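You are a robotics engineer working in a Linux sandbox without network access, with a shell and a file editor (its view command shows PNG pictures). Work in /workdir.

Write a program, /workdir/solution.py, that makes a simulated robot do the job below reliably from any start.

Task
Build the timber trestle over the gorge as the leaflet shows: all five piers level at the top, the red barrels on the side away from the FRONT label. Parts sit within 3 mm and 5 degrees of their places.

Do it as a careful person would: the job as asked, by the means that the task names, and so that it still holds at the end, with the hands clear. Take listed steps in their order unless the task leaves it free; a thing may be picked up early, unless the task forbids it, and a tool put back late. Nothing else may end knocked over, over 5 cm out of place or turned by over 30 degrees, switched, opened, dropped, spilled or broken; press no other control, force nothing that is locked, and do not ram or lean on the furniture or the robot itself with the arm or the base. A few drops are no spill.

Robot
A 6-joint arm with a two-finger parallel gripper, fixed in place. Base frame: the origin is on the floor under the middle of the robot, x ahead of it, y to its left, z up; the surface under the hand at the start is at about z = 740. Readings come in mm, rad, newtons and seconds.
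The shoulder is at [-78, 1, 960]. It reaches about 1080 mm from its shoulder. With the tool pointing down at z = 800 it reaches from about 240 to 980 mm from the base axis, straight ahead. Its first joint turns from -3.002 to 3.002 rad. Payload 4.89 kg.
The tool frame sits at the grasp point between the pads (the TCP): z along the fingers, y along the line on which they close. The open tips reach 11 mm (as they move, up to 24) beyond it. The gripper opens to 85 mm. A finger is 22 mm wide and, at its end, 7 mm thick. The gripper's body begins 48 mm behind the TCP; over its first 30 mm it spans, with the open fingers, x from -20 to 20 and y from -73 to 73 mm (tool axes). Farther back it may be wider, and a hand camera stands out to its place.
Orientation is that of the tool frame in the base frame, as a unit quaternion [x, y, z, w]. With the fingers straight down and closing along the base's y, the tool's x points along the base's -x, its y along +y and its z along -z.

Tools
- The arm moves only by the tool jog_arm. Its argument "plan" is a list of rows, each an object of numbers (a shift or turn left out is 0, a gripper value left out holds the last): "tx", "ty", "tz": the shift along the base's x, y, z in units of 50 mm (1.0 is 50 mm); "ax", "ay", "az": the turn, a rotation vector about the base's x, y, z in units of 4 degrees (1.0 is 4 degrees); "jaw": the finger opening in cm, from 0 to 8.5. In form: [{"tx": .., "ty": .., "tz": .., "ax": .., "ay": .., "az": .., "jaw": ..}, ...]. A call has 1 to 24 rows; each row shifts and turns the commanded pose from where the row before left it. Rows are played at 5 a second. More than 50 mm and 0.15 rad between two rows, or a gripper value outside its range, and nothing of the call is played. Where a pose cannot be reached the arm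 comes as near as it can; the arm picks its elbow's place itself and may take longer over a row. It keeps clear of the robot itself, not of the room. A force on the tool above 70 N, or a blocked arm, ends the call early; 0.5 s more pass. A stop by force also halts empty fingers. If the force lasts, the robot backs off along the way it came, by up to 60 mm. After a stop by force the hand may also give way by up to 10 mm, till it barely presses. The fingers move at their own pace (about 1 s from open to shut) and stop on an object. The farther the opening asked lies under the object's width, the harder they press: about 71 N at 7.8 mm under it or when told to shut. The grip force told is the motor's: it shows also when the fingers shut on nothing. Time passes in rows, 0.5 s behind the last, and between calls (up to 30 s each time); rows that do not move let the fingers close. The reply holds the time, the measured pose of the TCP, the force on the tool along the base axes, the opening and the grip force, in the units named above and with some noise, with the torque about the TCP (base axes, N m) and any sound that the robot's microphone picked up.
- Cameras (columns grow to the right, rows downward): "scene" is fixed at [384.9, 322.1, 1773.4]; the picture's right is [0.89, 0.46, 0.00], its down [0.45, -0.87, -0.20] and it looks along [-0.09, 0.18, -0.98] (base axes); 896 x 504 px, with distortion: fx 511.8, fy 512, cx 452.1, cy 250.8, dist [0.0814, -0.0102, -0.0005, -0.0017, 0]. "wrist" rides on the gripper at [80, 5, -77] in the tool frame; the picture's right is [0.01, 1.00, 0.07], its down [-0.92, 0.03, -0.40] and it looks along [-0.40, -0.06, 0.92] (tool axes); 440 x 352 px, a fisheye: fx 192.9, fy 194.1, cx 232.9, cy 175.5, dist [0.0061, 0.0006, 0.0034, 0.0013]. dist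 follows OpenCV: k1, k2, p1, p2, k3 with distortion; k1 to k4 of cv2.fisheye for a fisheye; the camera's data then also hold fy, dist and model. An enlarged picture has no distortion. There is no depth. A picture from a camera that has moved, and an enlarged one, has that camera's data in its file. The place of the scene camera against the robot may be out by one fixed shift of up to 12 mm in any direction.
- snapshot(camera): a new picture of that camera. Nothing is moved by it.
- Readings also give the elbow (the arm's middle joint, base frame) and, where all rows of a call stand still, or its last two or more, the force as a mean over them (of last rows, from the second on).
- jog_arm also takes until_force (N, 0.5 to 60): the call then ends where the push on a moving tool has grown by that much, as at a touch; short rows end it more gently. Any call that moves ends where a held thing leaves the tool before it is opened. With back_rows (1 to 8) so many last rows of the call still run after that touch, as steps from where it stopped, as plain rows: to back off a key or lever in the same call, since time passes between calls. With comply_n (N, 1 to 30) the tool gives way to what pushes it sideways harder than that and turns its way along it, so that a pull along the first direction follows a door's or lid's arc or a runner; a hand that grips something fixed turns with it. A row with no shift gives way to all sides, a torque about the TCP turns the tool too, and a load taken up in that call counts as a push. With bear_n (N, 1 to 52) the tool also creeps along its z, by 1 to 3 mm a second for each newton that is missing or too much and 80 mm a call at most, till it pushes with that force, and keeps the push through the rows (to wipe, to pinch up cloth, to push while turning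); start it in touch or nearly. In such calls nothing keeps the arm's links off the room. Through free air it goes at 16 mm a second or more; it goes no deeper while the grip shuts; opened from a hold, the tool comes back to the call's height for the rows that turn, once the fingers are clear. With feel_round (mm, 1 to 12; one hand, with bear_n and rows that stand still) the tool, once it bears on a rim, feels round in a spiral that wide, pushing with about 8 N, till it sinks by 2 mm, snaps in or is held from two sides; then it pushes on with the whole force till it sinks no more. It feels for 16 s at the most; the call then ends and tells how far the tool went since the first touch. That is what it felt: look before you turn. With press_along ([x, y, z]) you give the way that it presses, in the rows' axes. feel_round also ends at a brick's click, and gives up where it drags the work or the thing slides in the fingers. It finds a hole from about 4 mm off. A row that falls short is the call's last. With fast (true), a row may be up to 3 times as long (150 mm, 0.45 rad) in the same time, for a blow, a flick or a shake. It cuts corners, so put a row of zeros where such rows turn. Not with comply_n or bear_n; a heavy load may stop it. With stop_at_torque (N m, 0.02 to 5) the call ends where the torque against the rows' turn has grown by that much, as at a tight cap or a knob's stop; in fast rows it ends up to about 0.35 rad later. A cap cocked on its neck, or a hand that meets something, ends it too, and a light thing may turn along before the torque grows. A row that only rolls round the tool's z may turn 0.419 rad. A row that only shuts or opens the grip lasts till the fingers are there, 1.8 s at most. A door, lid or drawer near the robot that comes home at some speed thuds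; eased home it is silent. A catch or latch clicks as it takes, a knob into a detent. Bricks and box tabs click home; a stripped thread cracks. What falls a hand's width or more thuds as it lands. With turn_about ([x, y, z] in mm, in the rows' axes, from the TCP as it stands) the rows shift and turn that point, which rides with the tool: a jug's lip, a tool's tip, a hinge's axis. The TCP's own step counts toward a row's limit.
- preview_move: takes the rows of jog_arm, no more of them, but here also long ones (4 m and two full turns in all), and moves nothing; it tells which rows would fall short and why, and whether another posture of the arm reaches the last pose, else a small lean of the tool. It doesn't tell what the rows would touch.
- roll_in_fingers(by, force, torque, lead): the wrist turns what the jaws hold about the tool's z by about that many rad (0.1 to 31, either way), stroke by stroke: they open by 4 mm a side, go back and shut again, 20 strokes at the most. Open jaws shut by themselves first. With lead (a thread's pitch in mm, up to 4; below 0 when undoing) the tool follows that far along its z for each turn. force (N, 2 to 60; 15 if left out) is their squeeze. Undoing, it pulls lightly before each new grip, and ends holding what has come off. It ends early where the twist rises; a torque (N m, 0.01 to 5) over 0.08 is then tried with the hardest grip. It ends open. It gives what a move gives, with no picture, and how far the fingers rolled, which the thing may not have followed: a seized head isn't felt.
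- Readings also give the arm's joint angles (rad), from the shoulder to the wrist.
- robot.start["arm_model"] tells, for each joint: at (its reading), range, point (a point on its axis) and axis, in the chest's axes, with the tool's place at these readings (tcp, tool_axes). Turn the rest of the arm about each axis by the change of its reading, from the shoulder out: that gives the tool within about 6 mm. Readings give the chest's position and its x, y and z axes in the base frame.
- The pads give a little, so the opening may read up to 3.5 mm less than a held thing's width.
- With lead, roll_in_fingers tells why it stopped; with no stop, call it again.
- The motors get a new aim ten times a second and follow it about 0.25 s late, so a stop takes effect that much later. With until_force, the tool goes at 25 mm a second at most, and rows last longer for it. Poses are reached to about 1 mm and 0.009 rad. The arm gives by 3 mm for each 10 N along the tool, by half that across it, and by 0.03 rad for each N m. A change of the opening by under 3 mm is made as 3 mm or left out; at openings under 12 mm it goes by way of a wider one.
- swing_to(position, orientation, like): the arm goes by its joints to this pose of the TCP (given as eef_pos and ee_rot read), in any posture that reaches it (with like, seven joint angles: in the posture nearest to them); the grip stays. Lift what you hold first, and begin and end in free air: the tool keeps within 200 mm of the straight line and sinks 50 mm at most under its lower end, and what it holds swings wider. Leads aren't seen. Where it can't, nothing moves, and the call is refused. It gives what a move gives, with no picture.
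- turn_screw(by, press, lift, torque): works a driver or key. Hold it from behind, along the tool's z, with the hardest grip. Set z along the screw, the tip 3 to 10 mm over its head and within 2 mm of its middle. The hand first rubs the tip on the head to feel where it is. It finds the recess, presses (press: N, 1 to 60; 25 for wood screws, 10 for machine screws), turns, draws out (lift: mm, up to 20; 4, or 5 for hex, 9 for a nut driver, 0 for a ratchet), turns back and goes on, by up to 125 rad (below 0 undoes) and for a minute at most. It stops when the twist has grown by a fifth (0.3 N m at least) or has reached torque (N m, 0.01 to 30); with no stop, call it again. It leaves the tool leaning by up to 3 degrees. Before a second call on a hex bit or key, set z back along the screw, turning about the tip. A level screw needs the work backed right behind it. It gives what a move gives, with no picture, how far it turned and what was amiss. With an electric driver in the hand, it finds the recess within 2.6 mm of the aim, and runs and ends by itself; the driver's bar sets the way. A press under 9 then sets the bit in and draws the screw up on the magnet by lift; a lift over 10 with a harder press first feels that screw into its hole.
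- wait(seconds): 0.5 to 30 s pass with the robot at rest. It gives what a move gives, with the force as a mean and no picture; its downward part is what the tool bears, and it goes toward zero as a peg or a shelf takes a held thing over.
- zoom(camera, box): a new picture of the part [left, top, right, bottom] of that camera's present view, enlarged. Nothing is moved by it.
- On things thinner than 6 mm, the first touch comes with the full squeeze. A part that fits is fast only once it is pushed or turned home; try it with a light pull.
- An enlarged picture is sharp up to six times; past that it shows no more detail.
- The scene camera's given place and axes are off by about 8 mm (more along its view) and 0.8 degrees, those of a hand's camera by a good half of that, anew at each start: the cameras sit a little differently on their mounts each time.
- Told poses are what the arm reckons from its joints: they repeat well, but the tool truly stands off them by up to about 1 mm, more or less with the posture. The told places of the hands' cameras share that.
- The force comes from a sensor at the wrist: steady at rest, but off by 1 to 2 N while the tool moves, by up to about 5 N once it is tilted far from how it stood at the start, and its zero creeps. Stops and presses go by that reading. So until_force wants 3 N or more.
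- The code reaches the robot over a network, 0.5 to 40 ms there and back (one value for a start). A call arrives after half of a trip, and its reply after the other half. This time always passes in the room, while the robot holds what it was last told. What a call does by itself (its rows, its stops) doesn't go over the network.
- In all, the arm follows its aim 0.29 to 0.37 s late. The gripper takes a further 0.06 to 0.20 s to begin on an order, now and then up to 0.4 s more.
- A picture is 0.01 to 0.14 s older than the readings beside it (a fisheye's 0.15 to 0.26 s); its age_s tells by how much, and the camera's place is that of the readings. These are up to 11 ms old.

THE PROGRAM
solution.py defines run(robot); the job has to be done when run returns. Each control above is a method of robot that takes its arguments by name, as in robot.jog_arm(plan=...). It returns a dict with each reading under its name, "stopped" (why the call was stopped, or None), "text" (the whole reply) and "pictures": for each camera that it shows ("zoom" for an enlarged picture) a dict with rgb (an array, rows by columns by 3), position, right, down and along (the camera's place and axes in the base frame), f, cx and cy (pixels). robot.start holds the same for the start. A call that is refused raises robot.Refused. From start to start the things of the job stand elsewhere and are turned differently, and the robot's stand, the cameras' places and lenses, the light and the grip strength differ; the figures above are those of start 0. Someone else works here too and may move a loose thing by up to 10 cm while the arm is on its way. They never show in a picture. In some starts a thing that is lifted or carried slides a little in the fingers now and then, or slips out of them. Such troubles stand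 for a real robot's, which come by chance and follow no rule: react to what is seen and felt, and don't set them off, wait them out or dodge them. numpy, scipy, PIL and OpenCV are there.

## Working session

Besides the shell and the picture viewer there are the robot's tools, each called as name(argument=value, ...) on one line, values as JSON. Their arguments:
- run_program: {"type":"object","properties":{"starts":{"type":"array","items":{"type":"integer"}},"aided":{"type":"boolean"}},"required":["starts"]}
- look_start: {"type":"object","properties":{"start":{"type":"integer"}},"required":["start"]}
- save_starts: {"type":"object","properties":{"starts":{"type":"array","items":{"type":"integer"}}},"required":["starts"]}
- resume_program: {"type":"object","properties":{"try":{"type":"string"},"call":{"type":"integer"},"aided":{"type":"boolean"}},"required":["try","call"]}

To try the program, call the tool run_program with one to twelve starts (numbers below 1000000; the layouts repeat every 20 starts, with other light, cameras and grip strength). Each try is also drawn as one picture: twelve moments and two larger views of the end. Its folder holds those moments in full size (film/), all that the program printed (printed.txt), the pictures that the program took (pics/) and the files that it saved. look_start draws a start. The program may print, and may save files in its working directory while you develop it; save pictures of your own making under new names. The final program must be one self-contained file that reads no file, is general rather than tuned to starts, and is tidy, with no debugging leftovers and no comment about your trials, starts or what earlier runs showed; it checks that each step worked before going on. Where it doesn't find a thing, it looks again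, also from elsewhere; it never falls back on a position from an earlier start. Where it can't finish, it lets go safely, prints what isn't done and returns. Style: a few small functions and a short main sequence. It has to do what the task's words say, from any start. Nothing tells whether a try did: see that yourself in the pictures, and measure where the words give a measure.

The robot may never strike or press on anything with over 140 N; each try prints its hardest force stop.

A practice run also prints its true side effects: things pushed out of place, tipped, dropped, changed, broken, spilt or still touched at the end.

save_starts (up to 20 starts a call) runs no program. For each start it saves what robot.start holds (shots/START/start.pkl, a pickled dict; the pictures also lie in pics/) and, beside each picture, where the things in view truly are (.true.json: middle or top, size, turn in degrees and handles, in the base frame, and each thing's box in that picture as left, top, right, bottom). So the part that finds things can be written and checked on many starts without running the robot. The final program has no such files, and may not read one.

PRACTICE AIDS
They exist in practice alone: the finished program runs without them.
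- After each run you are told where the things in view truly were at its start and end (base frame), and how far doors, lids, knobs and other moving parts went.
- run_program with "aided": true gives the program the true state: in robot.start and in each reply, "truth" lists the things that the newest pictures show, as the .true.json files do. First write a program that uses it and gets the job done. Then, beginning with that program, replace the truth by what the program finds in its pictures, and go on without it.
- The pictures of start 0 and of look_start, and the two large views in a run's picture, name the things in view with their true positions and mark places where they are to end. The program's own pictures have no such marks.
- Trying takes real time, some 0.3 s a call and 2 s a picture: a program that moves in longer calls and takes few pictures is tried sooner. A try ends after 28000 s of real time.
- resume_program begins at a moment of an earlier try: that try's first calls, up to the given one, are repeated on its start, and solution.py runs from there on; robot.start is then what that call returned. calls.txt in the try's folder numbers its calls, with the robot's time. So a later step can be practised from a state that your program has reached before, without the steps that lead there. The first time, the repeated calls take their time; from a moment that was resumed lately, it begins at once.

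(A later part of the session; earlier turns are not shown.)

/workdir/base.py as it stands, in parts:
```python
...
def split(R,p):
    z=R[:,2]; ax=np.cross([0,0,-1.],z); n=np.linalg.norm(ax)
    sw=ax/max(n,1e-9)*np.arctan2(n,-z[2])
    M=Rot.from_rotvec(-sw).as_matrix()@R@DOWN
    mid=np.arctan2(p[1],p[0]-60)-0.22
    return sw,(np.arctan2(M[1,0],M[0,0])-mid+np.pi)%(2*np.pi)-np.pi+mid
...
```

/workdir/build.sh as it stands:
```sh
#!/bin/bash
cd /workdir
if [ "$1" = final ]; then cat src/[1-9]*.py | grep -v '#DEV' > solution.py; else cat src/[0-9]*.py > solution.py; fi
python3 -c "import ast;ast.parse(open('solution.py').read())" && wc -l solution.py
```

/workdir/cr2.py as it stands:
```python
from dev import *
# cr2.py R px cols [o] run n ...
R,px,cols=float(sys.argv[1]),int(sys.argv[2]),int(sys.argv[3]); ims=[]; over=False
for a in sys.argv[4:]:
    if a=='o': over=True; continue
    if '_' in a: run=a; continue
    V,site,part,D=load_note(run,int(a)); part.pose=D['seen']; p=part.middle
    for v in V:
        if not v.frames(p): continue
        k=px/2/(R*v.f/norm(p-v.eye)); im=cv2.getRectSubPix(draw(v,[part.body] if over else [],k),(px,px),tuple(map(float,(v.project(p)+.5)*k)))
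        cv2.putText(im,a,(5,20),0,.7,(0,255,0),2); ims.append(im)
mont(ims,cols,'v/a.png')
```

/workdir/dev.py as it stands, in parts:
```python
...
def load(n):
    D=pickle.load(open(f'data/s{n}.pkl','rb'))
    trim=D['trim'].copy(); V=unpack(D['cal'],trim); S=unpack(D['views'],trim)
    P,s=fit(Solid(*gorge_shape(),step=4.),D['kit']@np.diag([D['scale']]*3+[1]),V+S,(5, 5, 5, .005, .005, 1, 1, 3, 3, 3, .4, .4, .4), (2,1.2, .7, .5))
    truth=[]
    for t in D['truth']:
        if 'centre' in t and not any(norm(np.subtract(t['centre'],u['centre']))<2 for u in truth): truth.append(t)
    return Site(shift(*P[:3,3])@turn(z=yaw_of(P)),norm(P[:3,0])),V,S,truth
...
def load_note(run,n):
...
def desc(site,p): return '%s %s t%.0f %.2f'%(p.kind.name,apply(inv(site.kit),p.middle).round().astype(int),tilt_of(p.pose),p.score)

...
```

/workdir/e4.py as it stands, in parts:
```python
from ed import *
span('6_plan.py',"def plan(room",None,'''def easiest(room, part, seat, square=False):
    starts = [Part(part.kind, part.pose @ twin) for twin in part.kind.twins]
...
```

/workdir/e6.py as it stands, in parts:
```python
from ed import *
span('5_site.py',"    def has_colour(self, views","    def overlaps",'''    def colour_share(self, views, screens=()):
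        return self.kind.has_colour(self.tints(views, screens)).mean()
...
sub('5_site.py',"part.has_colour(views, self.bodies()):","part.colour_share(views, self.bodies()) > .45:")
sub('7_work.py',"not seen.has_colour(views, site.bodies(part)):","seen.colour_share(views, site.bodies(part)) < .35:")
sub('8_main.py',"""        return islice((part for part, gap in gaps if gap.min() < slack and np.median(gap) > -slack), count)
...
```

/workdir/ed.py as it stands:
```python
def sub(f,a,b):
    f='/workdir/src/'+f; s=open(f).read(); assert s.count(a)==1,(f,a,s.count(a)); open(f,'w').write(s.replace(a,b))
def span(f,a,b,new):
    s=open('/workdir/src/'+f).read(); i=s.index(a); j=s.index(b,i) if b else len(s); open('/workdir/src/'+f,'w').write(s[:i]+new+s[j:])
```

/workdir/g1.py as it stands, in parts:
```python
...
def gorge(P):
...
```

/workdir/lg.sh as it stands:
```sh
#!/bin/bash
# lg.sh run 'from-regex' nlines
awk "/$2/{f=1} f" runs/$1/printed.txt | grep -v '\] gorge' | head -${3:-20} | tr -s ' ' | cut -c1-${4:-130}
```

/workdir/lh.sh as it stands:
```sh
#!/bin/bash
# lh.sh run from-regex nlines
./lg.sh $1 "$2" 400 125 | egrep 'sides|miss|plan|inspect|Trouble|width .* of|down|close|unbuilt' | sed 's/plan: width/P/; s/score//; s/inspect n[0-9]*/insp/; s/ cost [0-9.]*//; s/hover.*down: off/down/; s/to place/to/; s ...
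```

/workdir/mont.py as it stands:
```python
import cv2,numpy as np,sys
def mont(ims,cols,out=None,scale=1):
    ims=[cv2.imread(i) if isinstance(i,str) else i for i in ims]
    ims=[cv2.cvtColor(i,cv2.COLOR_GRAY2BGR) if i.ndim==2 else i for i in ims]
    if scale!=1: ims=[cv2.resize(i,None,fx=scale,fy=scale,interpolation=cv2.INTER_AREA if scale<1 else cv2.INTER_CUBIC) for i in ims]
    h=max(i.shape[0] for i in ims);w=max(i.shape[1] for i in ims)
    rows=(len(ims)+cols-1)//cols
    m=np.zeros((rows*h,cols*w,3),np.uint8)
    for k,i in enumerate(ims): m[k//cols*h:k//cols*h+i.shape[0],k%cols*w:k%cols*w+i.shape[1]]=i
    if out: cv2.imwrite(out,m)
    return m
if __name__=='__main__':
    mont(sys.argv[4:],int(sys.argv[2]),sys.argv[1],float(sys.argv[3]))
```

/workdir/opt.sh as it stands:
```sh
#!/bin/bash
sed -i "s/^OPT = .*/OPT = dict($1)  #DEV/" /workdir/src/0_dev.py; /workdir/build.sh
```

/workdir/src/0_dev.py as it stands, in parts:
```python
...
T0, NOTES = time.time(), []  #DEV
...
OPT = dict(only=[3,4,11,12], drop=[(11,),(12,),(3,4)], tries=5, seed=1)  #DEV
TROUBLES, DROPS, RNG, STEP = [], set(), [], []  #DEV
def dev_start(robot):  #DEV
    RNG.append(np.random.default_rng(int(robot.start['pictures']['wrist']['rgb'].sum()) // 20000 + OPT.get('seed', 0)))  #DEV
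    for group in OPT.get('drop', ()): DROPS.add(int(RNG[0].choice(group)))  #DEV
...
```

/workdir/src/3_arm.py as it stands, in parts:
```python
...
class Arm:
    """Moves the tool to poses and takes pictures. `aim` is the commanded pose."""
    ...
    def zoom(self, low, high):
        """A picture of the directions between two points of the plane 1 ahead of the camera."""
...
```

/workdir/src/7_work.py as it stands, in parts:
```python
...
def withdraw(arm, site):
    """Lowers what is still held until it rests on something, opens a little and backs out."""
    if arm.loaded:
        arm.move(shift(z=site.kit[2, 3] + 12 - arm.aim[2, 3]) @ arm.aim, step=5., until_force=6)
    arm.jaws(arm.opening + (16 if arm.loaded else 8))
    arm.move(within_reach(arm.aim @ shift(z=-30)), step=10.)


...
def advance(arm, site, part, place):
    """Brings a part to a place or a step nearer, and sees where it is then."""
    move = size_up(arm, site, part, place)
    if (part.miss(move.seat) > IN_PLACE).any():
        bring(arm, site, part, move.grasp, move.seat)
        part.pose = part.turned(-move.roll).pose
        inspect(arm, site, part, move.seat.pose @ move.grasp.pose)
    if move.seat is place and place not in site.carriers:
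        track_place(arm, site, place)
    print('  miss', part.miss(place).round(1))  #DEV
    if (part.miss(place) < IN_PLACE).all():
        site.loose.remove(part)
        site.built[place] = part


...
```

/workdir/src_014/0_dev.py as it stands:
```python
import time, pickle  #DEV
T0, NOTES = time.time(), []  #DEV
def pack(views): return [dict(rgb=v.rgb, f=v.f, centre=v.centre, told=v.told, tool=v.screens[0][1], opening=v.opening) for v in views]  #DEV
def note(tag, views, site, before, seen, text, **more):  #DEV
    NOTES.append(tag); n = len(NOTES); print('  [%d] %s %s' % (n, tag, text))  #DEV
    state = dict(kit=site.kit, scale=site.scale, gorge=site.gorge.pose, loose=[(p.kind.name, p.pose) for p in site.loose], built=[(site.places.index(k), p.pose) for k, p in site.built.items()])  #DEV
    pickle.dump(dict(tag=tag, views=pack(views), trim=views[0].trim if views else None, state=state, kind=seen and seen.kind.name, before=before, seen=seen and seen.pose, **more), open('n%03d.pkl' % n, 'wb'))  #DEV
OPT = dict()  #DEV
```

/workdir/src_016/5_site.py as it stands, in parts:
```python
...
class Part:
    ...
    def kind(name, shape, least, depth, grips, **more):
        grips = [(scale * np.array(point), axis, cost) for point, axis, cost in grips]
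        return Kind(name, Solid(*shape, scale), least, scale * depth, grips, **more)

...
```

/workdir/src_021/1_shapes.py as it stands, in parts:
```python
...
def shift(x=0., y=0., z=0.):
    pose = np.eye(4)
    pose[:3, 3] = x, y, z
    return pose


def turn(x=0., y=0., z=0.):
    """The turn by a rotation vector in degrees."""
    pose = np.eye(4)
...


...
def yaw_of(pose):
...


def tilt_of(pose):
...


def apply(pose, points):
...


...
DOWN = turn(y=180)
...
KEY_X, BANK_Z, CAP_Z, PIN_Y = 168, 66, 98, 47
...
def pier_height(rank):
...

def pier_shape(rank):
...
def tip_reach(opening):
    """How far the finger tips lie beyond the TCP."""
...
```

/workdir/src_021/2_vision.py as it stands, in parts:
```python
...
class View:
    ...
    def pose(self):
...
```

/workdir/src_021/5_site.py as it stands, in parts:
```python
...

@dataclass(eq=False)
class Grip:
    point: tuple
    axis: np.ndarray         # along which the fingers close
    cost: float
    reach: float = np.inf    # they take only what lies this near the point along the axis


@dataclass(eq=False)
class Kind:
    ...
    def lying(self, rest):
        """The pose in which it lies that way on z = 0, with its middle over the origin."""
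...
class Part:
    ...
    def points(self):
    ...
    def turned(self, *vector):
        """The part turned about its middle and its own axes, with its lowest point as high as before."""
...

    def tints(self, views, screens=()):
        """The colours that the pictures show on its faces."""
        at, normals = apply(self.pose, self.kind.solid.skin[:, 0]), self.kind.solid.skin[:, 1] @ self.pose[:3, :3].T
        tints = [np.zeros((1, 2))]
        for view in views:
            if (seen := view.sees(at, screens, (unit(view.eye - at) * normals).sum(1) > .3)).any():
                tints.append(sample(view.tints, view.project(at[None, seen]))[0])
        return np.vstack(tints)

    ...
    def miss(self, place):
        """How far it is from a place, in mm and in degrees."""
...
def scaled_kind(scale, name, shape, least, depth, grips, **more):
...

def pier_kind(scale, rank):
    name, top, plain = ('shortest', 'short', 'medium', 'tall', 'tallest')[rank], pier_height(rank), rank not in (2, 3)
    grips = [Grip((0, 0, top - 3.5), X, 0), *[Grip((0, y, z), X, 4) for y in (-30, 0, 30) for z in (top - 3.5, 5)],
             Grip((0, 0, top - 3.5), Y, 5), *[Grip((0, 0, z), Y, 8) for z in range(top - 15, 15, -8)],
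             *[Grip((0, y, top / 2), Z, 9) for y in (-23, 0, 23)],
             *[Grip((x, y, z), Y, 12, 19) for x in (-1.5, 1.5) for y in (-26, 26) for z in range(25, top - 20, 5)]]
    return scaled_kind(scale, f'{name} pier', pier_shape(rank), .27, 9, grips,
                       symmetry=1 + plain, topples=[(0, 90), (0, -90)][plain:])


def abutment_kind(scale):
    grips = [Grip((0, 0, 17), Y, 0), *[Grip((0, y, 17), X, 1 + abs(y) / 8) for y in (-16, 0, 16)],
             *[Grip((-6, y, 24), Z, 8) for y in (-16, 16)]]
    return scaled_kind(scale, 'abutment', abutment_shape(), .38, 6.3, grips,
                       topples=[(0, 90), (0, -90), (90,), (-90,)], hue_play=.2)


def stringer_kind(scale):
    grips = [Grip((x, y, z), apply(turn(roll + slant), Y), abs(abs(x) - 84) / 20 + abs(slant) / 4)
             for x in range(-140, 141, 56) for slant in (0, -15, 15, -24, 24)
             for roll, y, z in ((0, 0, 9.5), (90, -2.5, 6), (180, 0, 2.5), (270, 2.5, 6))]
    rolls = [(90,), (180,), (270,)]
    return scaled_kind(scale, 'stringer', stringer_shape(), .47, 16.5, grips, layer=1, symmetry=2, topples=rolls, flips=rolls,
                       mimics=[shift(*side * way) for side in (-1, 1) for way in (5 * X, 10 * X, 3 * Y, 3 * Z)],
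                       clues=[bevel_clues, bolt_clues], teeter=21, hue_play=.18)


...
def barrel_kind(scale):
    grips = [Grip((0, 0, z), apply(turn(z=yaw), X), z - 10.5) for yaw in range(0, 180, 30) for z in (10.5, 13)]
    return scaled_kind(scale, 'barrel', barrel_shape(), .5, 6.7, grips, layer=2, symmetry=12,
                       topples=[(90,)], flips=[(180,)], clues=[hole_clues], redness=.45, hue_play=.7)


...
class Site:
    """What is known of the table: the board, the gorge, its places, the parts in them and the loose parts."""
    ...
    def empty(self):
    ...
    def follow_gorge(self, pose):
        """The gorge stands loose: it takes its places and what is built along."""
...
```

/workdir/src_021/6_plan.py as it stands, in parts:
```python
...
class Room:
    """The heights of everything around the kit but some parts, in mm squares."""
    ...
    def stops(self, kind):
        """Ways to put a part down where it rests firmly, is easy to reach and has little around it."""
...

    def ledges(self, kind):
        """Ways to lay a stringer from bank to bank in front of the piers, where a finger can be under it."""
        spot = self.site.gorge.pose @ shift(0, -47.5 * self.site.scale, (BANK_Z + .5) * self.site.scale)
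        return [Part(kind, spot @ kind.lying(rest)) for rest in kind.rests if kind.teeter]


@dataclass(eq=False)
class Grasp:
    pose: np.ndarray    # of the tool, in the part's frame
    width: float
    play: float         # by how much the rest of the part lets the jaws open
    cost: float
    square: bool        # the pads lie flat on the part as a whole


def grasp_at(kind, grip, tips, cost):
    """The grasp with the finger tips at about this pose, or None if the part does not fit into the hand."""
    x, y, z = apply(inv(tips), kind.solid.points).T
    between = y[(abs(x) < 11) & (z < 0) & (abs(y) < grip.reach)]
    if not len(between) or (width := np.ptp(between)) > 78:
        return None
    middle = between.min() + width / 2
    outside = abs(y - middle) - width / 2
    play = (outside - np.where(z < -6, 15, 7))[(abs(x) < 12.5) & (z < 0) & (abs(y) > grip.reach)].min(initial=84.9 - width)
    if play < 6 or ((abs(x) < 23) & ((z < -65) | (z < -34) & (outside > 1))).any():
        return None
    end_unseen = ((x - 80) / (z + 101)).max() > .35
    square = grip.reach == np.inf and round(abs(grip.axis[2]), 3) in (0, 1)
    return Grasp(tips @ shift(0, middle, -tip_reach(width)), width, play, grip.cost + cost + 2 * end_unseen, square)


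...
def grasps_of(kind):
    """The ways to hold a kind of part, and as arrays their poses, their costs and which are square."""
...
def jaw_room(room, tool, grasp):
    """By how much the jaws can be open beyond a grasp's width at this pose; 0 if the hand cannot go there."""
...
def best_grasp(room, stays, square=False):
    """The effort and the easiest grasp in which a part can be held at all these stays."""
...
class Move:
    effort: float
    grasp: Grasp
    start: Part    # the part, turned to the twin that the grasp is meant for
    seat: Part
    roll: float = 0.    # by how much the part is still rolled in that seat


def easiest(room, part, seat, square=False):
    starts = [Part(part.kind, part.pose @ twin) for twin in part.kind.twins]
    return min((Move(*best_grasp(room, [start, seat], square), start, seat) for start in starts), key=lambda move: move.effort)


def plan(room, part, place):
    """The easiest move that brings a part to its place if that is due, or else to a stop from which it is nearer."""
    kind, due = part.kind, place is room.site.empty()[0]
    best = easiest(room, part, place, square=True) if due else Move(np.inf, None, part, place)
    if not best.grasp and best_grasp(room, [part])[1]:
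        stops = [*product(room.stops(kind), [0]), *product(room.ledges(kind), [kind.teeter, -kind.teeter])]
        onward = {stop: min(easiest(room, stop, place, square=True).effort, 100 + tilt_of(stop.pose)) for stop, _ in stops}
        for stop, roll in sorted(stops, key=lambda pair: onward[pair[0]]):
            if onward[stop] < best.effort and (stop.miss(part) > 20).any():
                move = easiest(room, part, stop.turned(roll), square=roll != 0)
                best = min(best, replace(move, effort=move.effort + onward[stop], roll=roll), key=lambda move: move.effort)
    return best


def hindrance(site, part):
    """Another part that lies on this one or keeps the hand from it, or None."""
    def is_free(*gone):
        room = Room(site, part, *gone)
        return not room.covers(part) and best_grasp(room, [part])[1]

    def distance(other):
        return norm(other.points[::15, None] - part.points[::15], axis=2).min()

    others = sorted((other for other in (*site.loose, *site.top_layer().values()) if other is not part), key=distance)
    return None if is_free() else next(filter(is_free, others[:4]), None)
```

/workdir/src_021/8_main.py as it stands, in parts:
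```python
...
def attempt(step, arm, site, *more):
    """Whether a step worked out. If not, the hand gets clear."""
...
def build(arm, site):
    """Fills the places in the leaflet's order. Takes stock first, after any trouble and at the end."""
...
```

```bash
cd /workdir && export OMP_NUM_THREADS=1 OPENBLAS_NUM_THREADS=1; cat > t27.py <<'E'
from dev import *
V,site,part,D=load_note('025_start2',28); part.pose=D['seen']
room=Room(site,part); place=site.empty()[0]
print(desc(site,part), best_grasp(room,[part])[0])
for s in room.stops(part.kind):
    a=easiest(room,part,s); b=easiest(room,s,place,square=True)
    print(desc(site,s),round(yaw_of(s.pose)),'%.1f %.1f'%(a.effort,b.effort), *[('%.0f->%.0f'%(tilt_of(m.start.pose@m.grasp.pose@DOWN),tilt_of(m.seat.pose@m.grasp.pose@DOWN)) if m.grasp else '-') for m in (a,b)])
E
python3 t27.py; python3 cr2.py 25 250 4 025_start2 19 025_start9 24
```

```text
barrel [ -66 -122   10] t180 0.00 1.1778282445300494
barrel [ 157 -190    9] t0 0.00 -14 inf -0.8 - 0->0
barrel [ 157 -190    9] t0 0.00 31 inf -0.8 - 0->0
barrel [ 157 -190    9] t0 0.00 76 inf -0.8 - 0->0
barrel [ 157 -190    9] t0 0.00 121 inf -0.8 - 0->0
barrel [ 157 -190    9] t0 0.00 166 inf -0.8 - 0->0
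barrel [ 157 -190    9] t0 0.00 -149 inf -0.8 - 0->0
barrel [ 157 -190    9] t0 0.00 -104 inf -0.8 - 0->0
barrel [ 157 -190    9] t0 0.00 -59 inf -0.8 - 0->0
barrel [ 157 -190    7] t90 0.00 -23 inf 22.2 - 60->30
barrel [ 157 -190    7] t90 0.00 40 inf 22.0 - 60->30
barrel [ 157 -190    7] t90 0.00 67 inf inf - -
barrel [ 157 -190    7] t90 0.00 130 inf 26.7 - 51->40
barrel [ 157 -190    7] t90 0.00 175 inf inf - -
barrel [ 157 -190    7] t90 0.00 -158 inf 21.8 - 60->30
barrel [ 157 -190    7] t90 0.00 -95 inf 27.1 - 51->40
barrel [ 157 -190    7] t90 0.00 -50 inf inf - -
```

View /workdir/v/a.png

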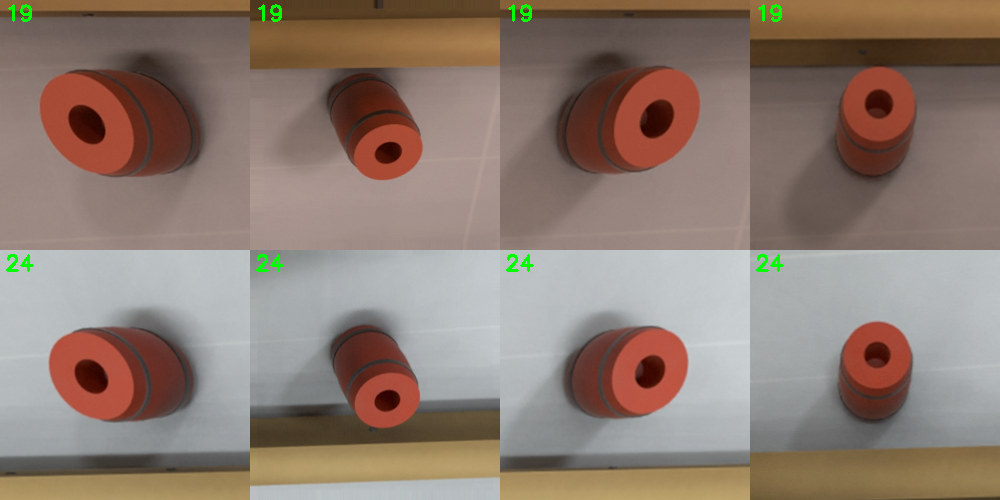

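```bash
cd /workdir && ./lh.sh 025_start1 'call 184' 22; cat > solution.py <<'E'
import numpy as np, cv2
def run(robot):
    ims=[]
    def show(r):
        z=robot.zoom(camera='wrist',box=[110,60,350,300]); ims.append(cv2.resize(z['pictures']['zoom']['rgb'][:,:,::-1],(440,440)))
        t=[t for t in z.get('truth',[]) if t['name'].startswith('tall ')]
        print(r['eef_pos'],r['gripper_width'],r['finger_force'],r['force'],str(r['stopped'])[:30],[(u['centre'],u['yaw'],u['tilt']) for u in t])
    show(robot.start)
    show(robot.jog_arm(plan=[{'jaw':6.19},{'tx':0},{'tx':0}]))
    show(robot.wait(seconds=1))
    for k in range(3): show(robot.jog_arm(plan=[{'tz':.1},{'tx':0}]))
    cv2.imwrite('m.png',np.vstack([np.hstack(ims[:3]),np.hstack(ims[3:])]))
E
```

```text
 P 68.4 at [-6. . 46.] lean 56 -> 30, to [0. .]; [13] insp .65 moved [1.1 .1]; width 66.9 of 68.4, force 34;Trouble: stopped in row 4: the held thing left the tool; the commanded pose is now the measured one; [15] close [-193. -193. 35.];missing [] [('tall pier', [-200, -188, 8.0], 86, .62)]; P 68.4 at [-6. . 46.] lean 56 -> 30, to [0. .]; [16] insp .69 moved [0.4 .5]; width 66.5 of 68.4, force 34;Trouble: stopped in row 4: the held thing left the tool; the commanded pose is now the measured one; [18] close [-201. -188. 32.];missing [] [('tall pier', [-208, -181, 8.0], 88, .65)]; P 68.4 at [-6. . 46.] lean 58 -> 30, to [0. .]; [19] insp .69 moved [0.7 .2]; width 67.3 of 68.4, force 35;Trouble: stopped in row 4: the held thing left the tool; the commanded pose is now the measured one; [21] close [-209. -180. 35.];missing [] [('tall pier', [-214, -172, 8.0], 86, .65)];
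```

resume_program(try="025_start1", call=193, aided=true)

```text
start 1: the program ran to its end; ended at 271 s after 11 calls; force stops 0; side effects: the hand isn't clear of trestle stringer0; picture: runs/026_start1/film.png
truly, at the start (base frame, mm): shortest timber pier middle [650.0, 634.0, 763.0], turned 170.0 degrees; medium timber pier middle [60.0, 748.0, 778.0], turned -10.0 degrees; tallest timber pier middle [117.0, 731.0, 787.0], turned 170.0 degrees; tall timber pier middle [593.0, 651.0, 784.0], turned -10.0 degrees; short timber pier middle [0.0, 752.0, 769.0], turned 170.0 degrees; stone abutment middle [-53.0, 845.0, 745.0], turned 162.0 degrees; long stringer middle [136.0, 494.0, 739.0], turned 167.0 degrees; track deck middle [33.0, 644.0, 748.0], turned 155.0 degrees; red water barrel middle [17.0, 571.0, 751.0], turned 105.0 degrees; stone abutment middle [613.0, 428.0, 765.0], turned -109.0 degrees; long stringer middle [325.0, 553.0, 747.0], turned -11.0 degrees; track deck middle [623.0, 541.0, 748.0], turned 18.0 degrees; red water barrel middle [604.0, 483.0, 751.0], turned 147.0 degrees
truly, at the end (base frame, mm): shortest timber pier middle [650.0, 634.0, 763.0], turned 170.0 degrees; medium timber pier middle [301.0, 704.0, 811.0], turned -10.0 degrees; tallest timber pier middle [117.0, 731.0, 787.0], turned 170.0 degrees; tall timber pier middle [117.0, 530.0, 749.0], turned -58.0 degrees; short timber pier middle [0.0, 752.0, 769.0], turned 170.0 degrees; stone abutment middle [-53.0, 845.0, 745.0], turned 162.0 degrees; long stringer middle [133.0, 489.0, 739.0], turned 166.0 degrees; track deck middle [33.0, 644.0, 748.0], turned 155.0 degrees; red water barrel middle [17.0, 571.0, 751.0], turned 105.0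 degrees; stone abutment middle [613.0, 428.0, 765.0], turned -109.0 degrees; long stringer middle [325.0, 553.0, 747.0], turned -12.0 degrees; track deck middle [623.0, 541.0, 748.0], turned 18.0 degrees; red water barrel middle [604.0, 483.0, 751.0], turned 147.0 degrees; trestle kit board middle [344.0, 630.0, 741.0], turned -10.0 degrees; plaster gorge middle [354.0, 688.0, 777.0], turned -10.0 degrees
[134.8, 514.1, 764.3] 81.7 0.0 [-2.7, -1.4, 2.4] None [([130.0, 531.0, 749.0], -56.0, 86)]
[135.1, 513.8, 765.1] 66.9 34.5 [-2.0, -3.0, 5.3] None [([130.0, 532.0, 749.0], -52.0, 86)]
[135.0, 513.9, 765.3] 66.9 32.7 [-2.1, -2.3, 5.5] None [([130.0, 533.0, 749.0], -51.0, 86)]
[135.0, 514.6, 769.0] 61.6 0.5 [-2.5, -1.6, 2.7] stopped in row 2: the held thi [([117.0, 530.0, 749.0], -58.0, 86)]
[134.8, 514.5, 774.3] 61.6 0.2 [-2.4, -1.1, 2.1] None [([117.0, 530.0, 749.0], -58.0, 86)]
[134.9, 514.6, 778.7] 61.6 0.0 [-2.5, -1.5, 1.7] None [([117.0, 530.0, 749.0], -58.0, 86)]
```

View /workdir/runs/026_start1/m.png

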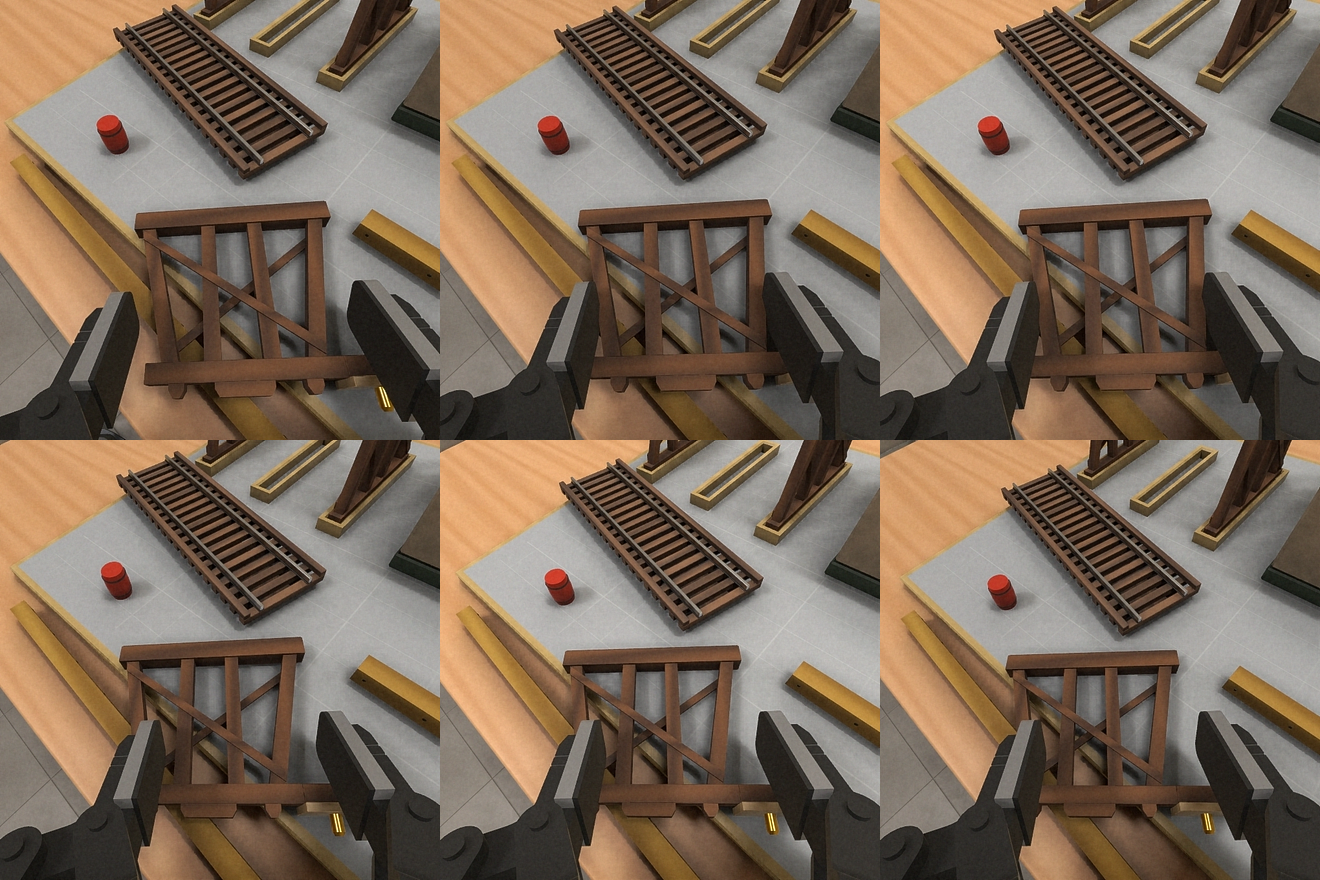

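```bash
cd /workdir && cat > res.py <<'E'
# res.py RUN NOTE  < code : solution.py that restores the site of that note and runs the code (default: build on)
import sys,pickle,subprocess,textwrap,numpy as np
run,n=sys.argv[1],int(sys.argv[2]); code=sys.stdin.read().strip() or 'build(arm, site)'
subprocess.run('./build.sh')
D=pickle.load(open(f'runs/{run}/n{n:03d}.pkl','rb')); st=D['state']
L=lambda a:'np.array(%s)'%np.round(a,7).tolist()
loose=list(st['loose'])
if D['tag'] in('inspect','sides'):
    i=min((i for i,(k,p) in enumerate(loose) if k==D['kind']),key=lambda i:np.linalg.norm((loose[i][1]-D['seen'])[:3,3])); loose.pop(i); loose.append((D['kind'],D['seen']))
open('solution.py','a').write(f'''

def run(robot):
    robot.start['pictures'] = robot.snapshot(camera='wrist')['pictures']
    arm = Arm(robot); dev_start(robot); arm.trim[:] = {L(D['trim'])}; STEP[:] = [-1]
    site = Site({L(st['kit'])}, {st['scale']}); site.follow_gorge({L(st['gorge'])}); site.surveys = 2
    K = {{p.kind.name: p.kind for p in site.places}}
    site.loose = [{', '.join('Part(K[%r], %s)'%(k,L(p)) for k,p in loose)}]
    site.built = {{{', '.join('site.places[%d]: Part(site.places[%d].kind, %s)'%(i,i,L(p)) for i,p in st['built'])}}}
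    part = site.loose[-1]; site.left_at = part.middle
    try:
{textwrap.indent(code,' '*8)}
    except Trouble as t: print('Stopped', t)
    print(' ' * 2500, 'BUILT', len(site.built), TROUBLES, 't %.0f' % (time.time() - T0))
''')
E
export OMP_NUM_THREADS=1 OPENBLAS_NUM_THREADS=1; cat > t28.py <<'E'
from dev import *
V,site,part,D=load_note('025_start1',13); part.pose=D['seen']; s=site.scale
room=Room(site,part); place=site.places[4]; kind=part.kind; top=76
slant=np.degrees(np.arctan2(7.7+1.68*3,top-16.7))
sets=dict(A=[Grip((0,0,z*s),Y,0) for z in (21,25)],
 B=[Grip(s*np.array((x,47,top+1.5)),Y,0,15*s) for x in (-8.5,-7.5,-6.5,6.5,7.5,8.5)],
 C=[Grip(s*np.array((x,side*(39.7-(z-10)*np.tan(np.radians(slant))),z)),apply(turn(side*slant),Y),0,8) for x in (-1.5,0,1.5) for side in (-1,1) for z in range(18,50,3)])
for k,g in sets.items():
    kind.grips=g; grasps_of.cache_clear()
    try: G=grasps_of(kind)[0]
    except Exception as e: print(k,e); continue
    m=easiest(room,part,place)
    print(k,len(G),m.effort, m.grasp and ('w %.1f play %.1f'%(m.grasp.width,m.grasp.play),apply(m.grasp.pose,(0,0,tip_reach(m.grasp.width))).round(1),'%.0f->%.0f'%(tilt_of(m.start.pose@m.grasp.pose@DOWN),tilt_of(m.seat.pose@m.grasp.pose@DOWN))))
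E
python3 t28.py; grep -h 'width .* of 6\|width .* of 7[0-9]' runs/0*/printed.txt | head -20 | tr -s ' \n' ' '
```

```text
 width 68.4 of 68.3, force 47 width 69.5 of 69.5, force 18 width 68.8 of 71.1, force 26 width 66.9 of 68.4, force 34 width 66.5 of 68.4, force 34 width 67.3 of 68.4, force 35 width 63.6 of 64.8, force 40 Traceback (most recent call last):
  File "/workdir/t28.py", line 12, in <module>
    m=easiest(room,part,place)
  File "<string>", line 1231, in easiest
  File "<string>", line 1231, in <genexpr>
  File "<string>", line 1199, in best_grasp
ValueError: not enough values to unpack (expected 4, got 1)
```

```bash
cd /workdir && export OMP_NUM_THREADS=1 OPENBLAS_NUM_THREADS=1; sed -i 's/for z in (21,25)/for z in (29,33,37)/; s/    m=easiest(room,part,place)/    if not G: print(k,"none"); continue\n    m=easiest(room,part,place)/' t28.py; python3 t28.py
```

```text
A 164 inf None
B 90 38.77803964562329 ('w 23.7 play 22.9', array([-14.5,  46.4,  70. ]), '56->30')
C 200 inf None
```

```bash
cd /workdir && export OMP_NUM_THREADS=1 OPENBLAS_NUM_THREADS=1; python3 - <<'E'
from ed import *
sub('5_site.py','''    reach: float = np.inf    # they take only what lies this near the point along the axis
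''','''    reach: float = np.inf    # they take only what lies this near the point along the axis
    square: bool = True      # the pads lie flat, so the part does not turn as they shut
''')
span('5_site.py','def pier_kind','def abutment_kind','''def pier_kind(scale, rank):
    name, top, plain = ('shortest', 'short', 'medium', 'tall', 'tallest')[rank], pier_height(rank), rank not in (2, 3)
    grips = [Grip((0, 0, top - 3.5), X, 0), *[Grip((0, y, z), X, 4) for y in (-30, 0, 30) for z in (top - 3.5, 5)],
             *[Grip((0, y, top / 2), Z, 9) for y in (-23, 0, 23)],
             *[Grip((x, y, z), Y, 12, 19, False) for x in (-1.5, 1.5) for y in (-26, 26) for z in range(25, top - 20, 5)]]
    grips += [Grip((0, 0, top - 3.5), Y, 5)] if plain else [Grip((x, PIN_Y, top + 1.5), Y, abs(x), 15) for x in (-9, -7.5, 7.5, 9)]
    return scaled_kind(scale, f'{name} pier', pier_shape(rank), .27, 9, grips,
                       symmetry=1 + plain, topples=[(0, 90), (0, -90)][plain:])


''')
sub('5_site.py',"abs(abs(x) - 84) / 20 + abs(slant) / 4)","abs(abs(x) - 84) / 20 + abs(slant) / 4, square=not slant)")
sub('5_site.py',"X), z - 10.5) for yaw in range(0, 180, 30) for z in (10.5, 13)]","X), abs(z - 10.5)) for yaw in range(0, 180, 30) for z in (6, 8, 10.5, 13)]")
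sub('6_plan.py','''    square = grip.reach == np.inf and round(abs(grip.axis[2]), 3) in (0, 1)
''','')
sub('6_plan.py',"2 * end_unseen, square)","2 * end_unseen, grip.square)")
sub('6_plan.py',"    square: bool        # the pads lie flat on the part as a whole\n","    square: bool\n")
span('6_plan.py','    def ledges','@dataclass','''    def releases(self, kind):
        """Pairs of where a part can be let go and where it then rests: at a stop or just above it. A stringer
        can also be laid from bank to bank in front of the piers, where a finger can be under it."""
        for stop, lift in product(self.stops(kind), (0, 4)):
            yield Part(kind, shift(z=lift) @ stop.pose), stop
        ledge = self.site.gorge.pose @ shift(0, -47.5 * self.site.scale, (BANK_Z + .5) * self.site.scale)
        for rest, side in product(kind.rests if kind.teeter else (), (-1, 1)):
            yield Part(kind, ledge @ kind.lying(turn(side * kind.teeter) @ rest)), Part(kind, ledge @ shift(y=2 * side) @ kind.lying(rest))


''')
sub('6_plan.py',"    roll: float = 0.    # by how much the part is still rolled in that seat\n","    rest: Part     # where the part settles when it is let go in that seat\n")
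sub('6_plan.py',"square), start, seat) for start in starts), key=lambda move: move.effort)","square), start, seat, seat) for start in starts), key=lambda move: move.effort)")
span('6_plan.py','def plan(','def hindrance','''def plan(room, part, place):
    """The easiest move that brings a part to its place if that is due, or else to a stop from which it is nearer."""
    due = place is room.site.empty()[0]
    best = easiest(room, part, place, square=True) if due else Move(np.inf, None, part, place, place)
    if not best.grasp and best_grasp(room, [part])[1]:
        onward = lru_cache(None)(lambda rest: min(easiest(room, rest, place, square=True).effort, 100 + tilt_of(rest.pose)))
        for seat, rest in sorted(room.releases(part.kind), key=lambda pair: onward(pair[1])):
            fall = seat.miss(rest)[0]
            if (effort := onward(rest) + 2 * fall) < best.effort and (rest.miss(part) > 20).any():
                move = easiest(room, part, seat, square=fall > 0)
                best = min(best, replace(move, effort=move.effort + effort, rest=rest), key=lambda move: move.effort)
    return best


''')
sub('7_work.py',"part.pose = part.turned(-move.roll).pose","part.pose = move.rest.pose @ inv(move.seat.pose) @ part.pose")
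E
cat > t29.py <<'E'
from dev import *
for a in sys.argv[1:]:
    run,n,step=a.split(':')
    V,site,part,D=load_note(run,int(n)); part.pose=D['seen']; place=site.places[int(step)]; OPT['only']=[int(step)]
    print(a,desc(site,part),end=' | ')
    for k in range(4):
        t=time.time(); m=plan(Room(site,part),part,place)
        if not m.grasp: print('NO GRASP',end=''); break
        print('w%.0f c%.0f'%(m.grasp.width,m.grasp.cost),apply(m.grasp.pose,(0,0,tip_reach(m.grasp.width))).round().astype(int),'%.0f->%.0f'%(tilt_of(m.start.pose@m.grasp.pose@DOWN),tilt_of(m.seat.pose@m.grasp.pose@DOWN)),'PLACE' if m.seat is place else desc(site,m.rest)[len(part.kind.name):-5]+' fall %s'%((m.rest.middle-m.seat.middle)@site.kit[:3,:3]).round(),'%.0fs'%(time.time()-t),end=' | ')
        if m.seat is place: break
        part.pose=m.rest.pose
    print()
E
python3 t29.py 025_start2:28:12 025_start6:30:12 025_start9:28:12 025_start1:10:4 025_start1:13:4 025_start9:5:3 021_start8:16:7; cat t11.py | head -30
```

```text
025_start2:28:12 barrel [ -66 -122   10] t180 0.00 | NO GRASP
025_start6:30:12 barrel [-172 -142    9] t180 0.00 | NO GRASP
025_start9:28:12 barrel [ -53 -122    9] t180 0.00 | NO GRASP
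025_start1:10:4 tall pier [  87 -125   16] t90 0.00 | w34 c14 [  2 -25  25] 6->4  [-193 -195    8] t86 fall [0. 0. 0.] 2s | w24 c13 [-16  46  71] 66->20 PLACE 0s | 
025_start1:13:4 tall pier [-193 -194    8] t86 0.00 | w24 c13 [-16  46  71] 66->20 PLACE 0s | 
025_start9:5:3 medium pier [-32 -52  35] t64 0.00 | w22 c13 [16 44 57] 54->10 PLACE 1s | 
021_start8:16:7 stringer [  9 -56  22] t75 0.00 | w12 c2 [-81   1   6] 16->69  [  0 -48  70] t0 fall [ 0. -2. -1.] 9s | w10 c0 [-81   0   3] 0->0 PLACE 0s | 
from dev import *
def show(site,part,place):
    t=time.time(); room=Room(site,part); t1=time.time()-t; p=plan(room,part,place); K=inv(site.kit)
    if not p.grasp: print(part.kind.name,apply(K,part.middle).round(),'NONE %.1fs'%(time.time()-t)); return
    g=p.grasp; a,b=p.start.pose@g.pose,p.seat.pose@g.pose
    print(part.kind.name,apply(K,part.middle).round(),'eff %.1f cost %.1f w %.1f sq %d at'%(p.effort,g.cost,g.width,g.square),apply(g.pose,(0,0,tip_reach(g.width))).round(),'lean %.0f %.0f'%(tilt_of(a@DOWN),tilt_of(b@DOWN)),jaw_room(room,a,g),jaw_room(room,b,g),'place' if p.seat is place else (apply(K,p.seat.middle).round(),round(tilt_of(p.seat.pose))),'%.2f %.1fs'%(t1,time.time()-t))
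    return p
def case(run,n,flip=None):
    V,site,part,D=load_note(run,n); part.pose=D['seen']
    if flip: part.pose=part.turned(*flip).pose
    place=[p for p in site.places if p not in site.built][0]; print(run,n)
    for _ in range(4):
        p=show(site,part,place)
        if not p or p.seat is place: break
        part.pose=p.seat.turned(-p.roll).pose
if __name__=='__main__':
  for c in (('016_start3',54,(180,)),('016_start3',54,(-90,)),('018_start8',16),('018_start8',32),('014_start0',41)): case(*c)
```

```bash
cd /workdir && export OMP_NUM_THREADS=1 OPENBLAS_NUM_THREADS=1; cat > t27.py <<'E'
from dev import *
V,site,part,D=load_note('025_start2',28); part.pose=D['seen']
room=Room(site,part); place=site.places[12]; G=grasps_of(part.kind)[0]
def ok(p,g): t=p@g.pose; return tilt_of(t@DOWN)<69.5 and jaw_room(room,t,g)
key=lambda g:(round(tilt_of(g.pose)),*apply(inv(g.pose@shift(z=tip_reach(g.width))),(0,0,0)).round()[[0,2]].astype(int).tolist(),int(np.sign(g.pose[2,0])))
G=[g for g in G if 20<tilt_of(g.pose)<70]
A={key(g) for g in G if ok(part.pose,g)}
B={key(g) for s,r in room.releases(part.kind) if tilt_of(s.pose)>45 for g in G if ok(s.pose,g)}
print(sorted(A)); print(sorted(B)); print(A&B)
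E
python3 t27.py | tr -d ' '
```

```text
[(20,-7,-8,-1),(20,-6,-10,-1),(20,-5,-12,-1),(20,-4,-14,-1),(20,-3,-14,1),(20,-2,-12,1),(20,-2,-9,1),(20,2,-12,-1),(20,2,-9,-1),(20,3,-14,-1),(20,3,-11,-1),(20,4,-14,1),(20,5,-12,1),(20,6,-10,1),(20,7,-8,1),(20,10,-8,-1),(20,11,-10,-1),(30,-6,-7,-1),(30,-5,-9,-1),(30,-3,-11,-1),(30,-3,-11,1),(30,-3,-8,1),(30,-2,-13,-1),(30,2,-13,1),(30,3,-11,-1),(30,3,-11,1),(30,3,-8,-1),(30,5,-9,1),(30,6,-7,1),(40,-5,-7,-1),(40,-4,-8,-1),(40,-2,-10,-1),(40,0,-12,-1),(40,0,-12,1),(40,2,-10,1),(40,4,-8,1),(40,5,-7,1),(50,-4,-6,-1),(50,-3,-7,-1),(50,-1,-9,-1),(50,1,-11,-1),(50,1,-9,1),(50,3,-7,1),(50,4,-6,1),(60,-4,-5,-1),(60,-2,-6,-1),(60,0,-8,-1)]
[(30,-15,-13,1),(30,-14,-11,1),(30,-12,-9,1),(30,-11,-7,1),(40,-17,-12,1),(40,-15,-10,1),(40,-13,-8,1),(40,-12,-7,1),(40,12,-7,-1),(40,13,-8,-1),(40,15,-10,-1),(40,17,-12,-1),(50,-18,-11,1),(50,-16,-9,1),(50,-14,-7,1),(50,-13,-6,1),(50,13,-6,-1),(50,14,-7,-1),(50,16,-9,-1),(50,18,-11,-1),(60,-19,-9,1),(60,-17,-8,1),(60,-15,-6,1),(60,-13,-5,1),(60,13,-5,-1),(60,15,-6,-1),(60,17,-8,-1),(60,19,-9,-1)]
set()
```

```bash
cd /workdir && export OMP_NUM_THREADS=1 OPENBLAS_NUM_THREADS=1; sed -i 's/product(self.stops(kind), (0, 4))/product(self.stops(kind), (0, 5))/' src/6_plan.py; python3 t29.py 025_start2:28:12 025_start6:30:12 025_start9:28:12;  python3 res.py 025_start1 13 <<'E'
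OPT.update(only=[4], tries=3)
withdraw(arm, site)
for k in range(2):
    if site.empty() and not attempt(fill, arm, site, site.places[4]): break
E
```

```text
025_start2:28:12 barrel [ -66 -122   10] t180 0.00 | NO GRASP
025_start6:30:12 barrel [-172 -142    9] t180 0.00 | w14 c6 [ 0 -3  8] 60->31  [-207 -186    7] t90 fall [ 0.  0. -5.] 35s | w14 c4 [-6  0  4] 60->30 PLACE 2s | 
025_start9:28:12 barrel [ -53 -122    9] t180 0.00 | w13 c6 [ 0 -3  7] 60->31  [ 190 -154    7] t90 fall [ 0.  0. -5.] 41s | w13 c6 [-5  0  5] 51->40 PLACE 2s | 
1627 solution.py
```

resume_program(try="025_start1", call=193)

```text
start 1: the program ran to its end; ended at 312 s after 33 calls; force stops 0; side effects: none; picture: runs/027_start1/film.png
truly, at the start (base frame, mm): shortest timber pier middle [650.0, 634.0, 763.0], turned 170.0 degrees; medium timber pier middle [60.0, 748.0, 778.0], turned -10.0 degrees; tallest timber pier middle [117.0, 731.0, 787.0], turned 170.0 degrees; tall timber pier middle [593.0, 651.0, 784.0], turned -10.0 degrees; short timber pier middle [0.0, 752.0, 769.0], turned 170.0 degrees; stone abutment middle [-53.0, 845.0, 745.0], turned 162.0 degrees; long stringer middle [136.0, 494.0, 739.0], turned 167.0 degrees; track deck middle [33.0, 644.0, 748.0], turned 155.0 degrees; red water barrel middle [17.0, 571.0, 751.0], turned 105.0 degrees; stone abutment middle [613.0, 428.0, 765.0], turned -109.0 degrees; long stringer middle [325.0, 553.0, 747.0], turned -11.0 degrees; track deck middle [623.0, 541.0, 748.0], turned 18.0 degrees; red water barrel middle [604.0, 483.0, 751.0], turned 147.0 degrees
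truly, at the end (base frame, mm): shortest timber pier middle [650.0, 634.0, 763.0], turned 170.0 degrees; medium timber pier middle [301.0, 704.0, 811.0], turned -10.0 degrees; tallest timber pier middle [117.0, 731.0, 787.0], turned 170.0 degrees; tall timber pier middle [410.0, 684.0, 806.0], turned -10.0 degrees; short timber pier middle [0.0, 752.0, 769.0], turned 170.0 degrees; stone abutment middle [-53.0, 845.0, 745.0], turned 162.0 degrees; long stringer middle [136.0, 494.0, 739.0], turned 167.0 degrees; track deck middle [33.0, 644.0, 748.0], turned 155.0 degrees; red water barrel middle [17.0, 571.0, 751.0], turned 105.0 degrees; stone abutment middle [613.0, 428.0, 765.0], turned -109.0 degrees; long stringer middle [325.0, 553.0, 747.0], turned -12.0 degrees; track deck middle [623.0, 541.0, 748.0], turned 18.0 degrees; red water barrel middle [604.0, 483.0, 751.0], turned 147.0 degrees; plaster gorge middle [354.0, 688.0, 777.0], turned -10.0 degrees; trestle leaflet middle [469.0, 919.0, 865.0], turned -4.0 degrees; trestle kit board middle [344.0, 630.0, 741.0], turned -10.0 degrees
                                                                                                                                                                                                                                                                                                                                                                                                                                                                                                                                                                                                                                                                                                                                                                                                                                                                                                                                                                                                                                                                                                                                                                                                                                                                                                                                 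                                                                                                                                                                                                                                                                                                                                                                                                                                                                                                                                                                                                                                                                                                                                                                                                                                                                                                                                                                                                                                                                                                                                                                                                                                                   BUILT 2 [] t 47
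```

```bash
cd /workdir && export OMP_NUM_THREADS=1 OPENBLAS_NUM_THREADS=1; ./lh.sh 027_start1 'plan' 12; python3 - <<'E'
from ed import *
span('6_plan.py','    def releases','@dataclass','''    def ledges(self, kind):
        """Ways to lay a stringer from bank to bank in front of the piers, where a finger can be under it."""
        spot = self.site.gorge.pose @ shift(0, -49.5 * self.site.scale, (BANK_Z + .5) * self.site.scale)
        return [Part(kind, spot @ kind.lying(rest)) for rest in kind.rests if kind.name == 'stringer']


''')
span('6_plan.py','def plan(','def hindrance','''def plan(room, part, place):
    """The easiest move that brings a part to its place if that is due, or else to a stop from which it is nearer."""
    kind, due = part.kind, place is room.site.empty()[0]
    best = easiest(room, part, place, square=True) if due else Move(np.inf, None, part, place, place)
    if not best.grasp and best_grasp(room, [part])[1]:
        stops = [stop for stop in (*room.stops(kind), *room.ledges(kind)) if (stop.miss(part) > 20).any()]
        onward = {stop: min(easiest(room, stop, place, square=True).effort, 100 + tilt_of(stop.pose)) for stop in stops}
        for stop, roll in product(sorted(stops, key=onward.get), {0, kind.teeter, -kind.teeter}):
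            if (effort := onward[stop] + abs(roll) / 4) < best.effort:
                move = easiest(room, part, stop.rolled(roll), square=roll != 0)
                best = min(best, replace(move, effort=move.effort + effort, rest=stop), key=lambda move: move.effort)
    return best


''')
sub('5_site.py','''    def tints(self, views, screens=()):''','''    def rolled(self, angle):
        """The part rolled about its own x on what it lies on."""
        way = np.cross(self.pose[:3, 0], Z) * np.radians(angle) * np.ptp(self.points[:, 2]) / 2
        return Part(self.kind, shift(*way) @ self.turned(angle).pose)

    def tints(self, views, screens=()):''')
sub('5_site.py',"for z in (6, 8, 10.5, 13)]","for z in (7.5, 10.5, 13)]")
sub('5_site.py',"clues=[hole_clues], redness","clues=[hole_clues], teeter=25, redness")
E
python3 t29.py 025_start2:28:12 025_start6:30:12 025_start9:28:12 021_start8:16:7 018_start8:16:7 018_start8:32:8
```

```text
 P 23.7 at [-16. 46. 71.] lean 66 -> 20, to [0. .]; [1] insp .67 moved [1.2 1.6]; width 23.6 of 23.7, force 50; down [-0.4 .2 -0.5] [-0.2 -0.1 -0.1] [-1.1, -0.7, 5.9] ; [4] insp .48 moved [1. .2]; miss [0.7 .2];
025_start2:28:12 barrel [ -66 -122   10] t180 0.00 | w14 c4 [ 0 -6  4] 60->10  [ 157 -190    7] t90 fall [ 2. -2. -3.] 42s | w14 c4 [ 0 -6  4] 60->30 PLACE 1s | 
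025_start6:30:12 barrel [-172 -142    9] t180 0.00 | w14 c4 [ 0 -6  4] 60->10  [-207 -186    7] t90 fall [ 3.  0. -3.] 30s | w14 c4 [-6  0  4] 60->30 PLACE 1s | 
025_start9:28:12 barrel [ -53 -122    9] t180 0.00 | w13 c4 [ 0 -6  4] 60->10  [ 190 -154    7] t90 fall [-0.  3. -2.] 44s | w13 c4 [-6  0  3] 60->30 PLACE 1s | 
021_start8:16:7 stringer [  9 -56  22] t75 0.00 | w12 c2 [-81   1   6] 16->69  [  0 -48  70] t0 fall [ 0. -2. -1.] 16s | w10 c0 [-81   0   3] 0->0 PLACE 0s | 
018_start8:16:7 stringer [  1 -57  24] t89 0.00 | w12 c2 [-81   1   6] 4->69  [  0 -48  70] t0 fall [-0. -2. -1.] 25s | w10 c0 [-81   0   3] 0->0 PLACE 0s | 
018_start8:32:8 stringer [ 197 -182    4] t90 0.00 | w12 c4 [81  1  6] 0->69  [ -1 -48  70] t0 fall [-0. -2. -1.] 11s | w10 c0 [-81   0   3] 0->0 PLACE 0s | 
```

```bash
cd /workdir && ./opt.sh "only=[3,4,11,12], tries=5" && python3 res.py 025_start2 28 </dev/null
```

```text
1628 solution.py
1628 solution.py
```

resume_program(try="025_start2", call=354)

```text
start 2: the program ran to its end; ended at 750 s after 306 calls; force stops 0; side effects: none; picture: runs/028_start2/film.png
truly, at the start (base frame, mm): shortest timber pier middle [683.0, 524.0, 768.0], turned 166.0 degrees; medium timber pier middle [118.0, 671.0, 783.0], turned -14.0 degrees; tallest timber pier middle [172.0, 651.0, 791.0], turned 166.0 degrees; tall timber pier middle [629.0, 544.0, 788.0], turned -14.0 degrees; short timber pier middle [61.0, 679.0, 774.0], turned 166.0 degrees; stone abutment middle [63.0, 470.0, 770.0], turned -169.0 degrees; long stringer middle [258.0, 425.0, 753.0], turned 174.0 degrees; track deck middle [98.0, 558.0, 754.0], turned 149.0 degrees; red water barrel middle [51.0, 515.0, 756.0], turned -97.0 degrees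; stone abutment middle [607.0, 312.0, 767.0], turned 19.0 degrees; long stringer middle [354.0, 459.0, 753.0], turned 164.0 degrees; track deck middle [661.0, 423.0, 754.0], turned 156.0 degrees; red water barrel middle [712.0, 496.0, 756.0], turned 92.0 degrees
truly, at the end (base frame, mm): shortest timber pier middle [683.0, 524.0, 768.0], turned 166.0 degrees; medium timber pier middle [350.0, 614.0, 815.0], turned -14.0 degrees; tallest timber pier middle [172.0, 651.0, 791.0], turned 166.0 degrees; tall timber pier middle [453.0, 587.0, 809.0], turned -14.0 degrees; short timber pier middle [61.0, 679.0, 774.0], turned 166.0 degrees; stone abutment middle [63.0, 470.0, 770.0], turned -169.0 degrees; long stringer middle [258.0, 425.0, 753.0], turned 174.0 degrees; track deck middle [98.0, 558.0, 754.0], turned 149.0 degrees; red water barrel middle [359.0, 651.0, 853.0], turned -123.0 degrees; stone abutment middle [607.0, 312.0, 767.0], turned 19.0 degrees; long stringer middle [354.0, 459.0, 753.0], turned 164.0 degrees; track deck middle [661.0, 423.0, 754.0], turned 156.0 degrees; red water barrel middle [485.0, 701.0, 748.0], turned 8.0 degrees
                                                                                                                                                                                                                                                                                                                                                                                                                                                                                                                                                                                                                                                                                                                                                                                                                                                                                                                                                                                                                                                                                                                                                                                                                                                                    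                                                                                                                                                                                                                                                                                                                                                                                                                                                                                                                                                                                                                                                                                                                                                                                                                                                                                                                                                                                                                                                                                                                                            BUILT 3 ['barrel: it is not where it was @110', 'barrel: the hand cannot get at it @180', 'barrel: the hand cannot get at it @226', 'barrel: the hand cannot get at it @272'] t 577
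```

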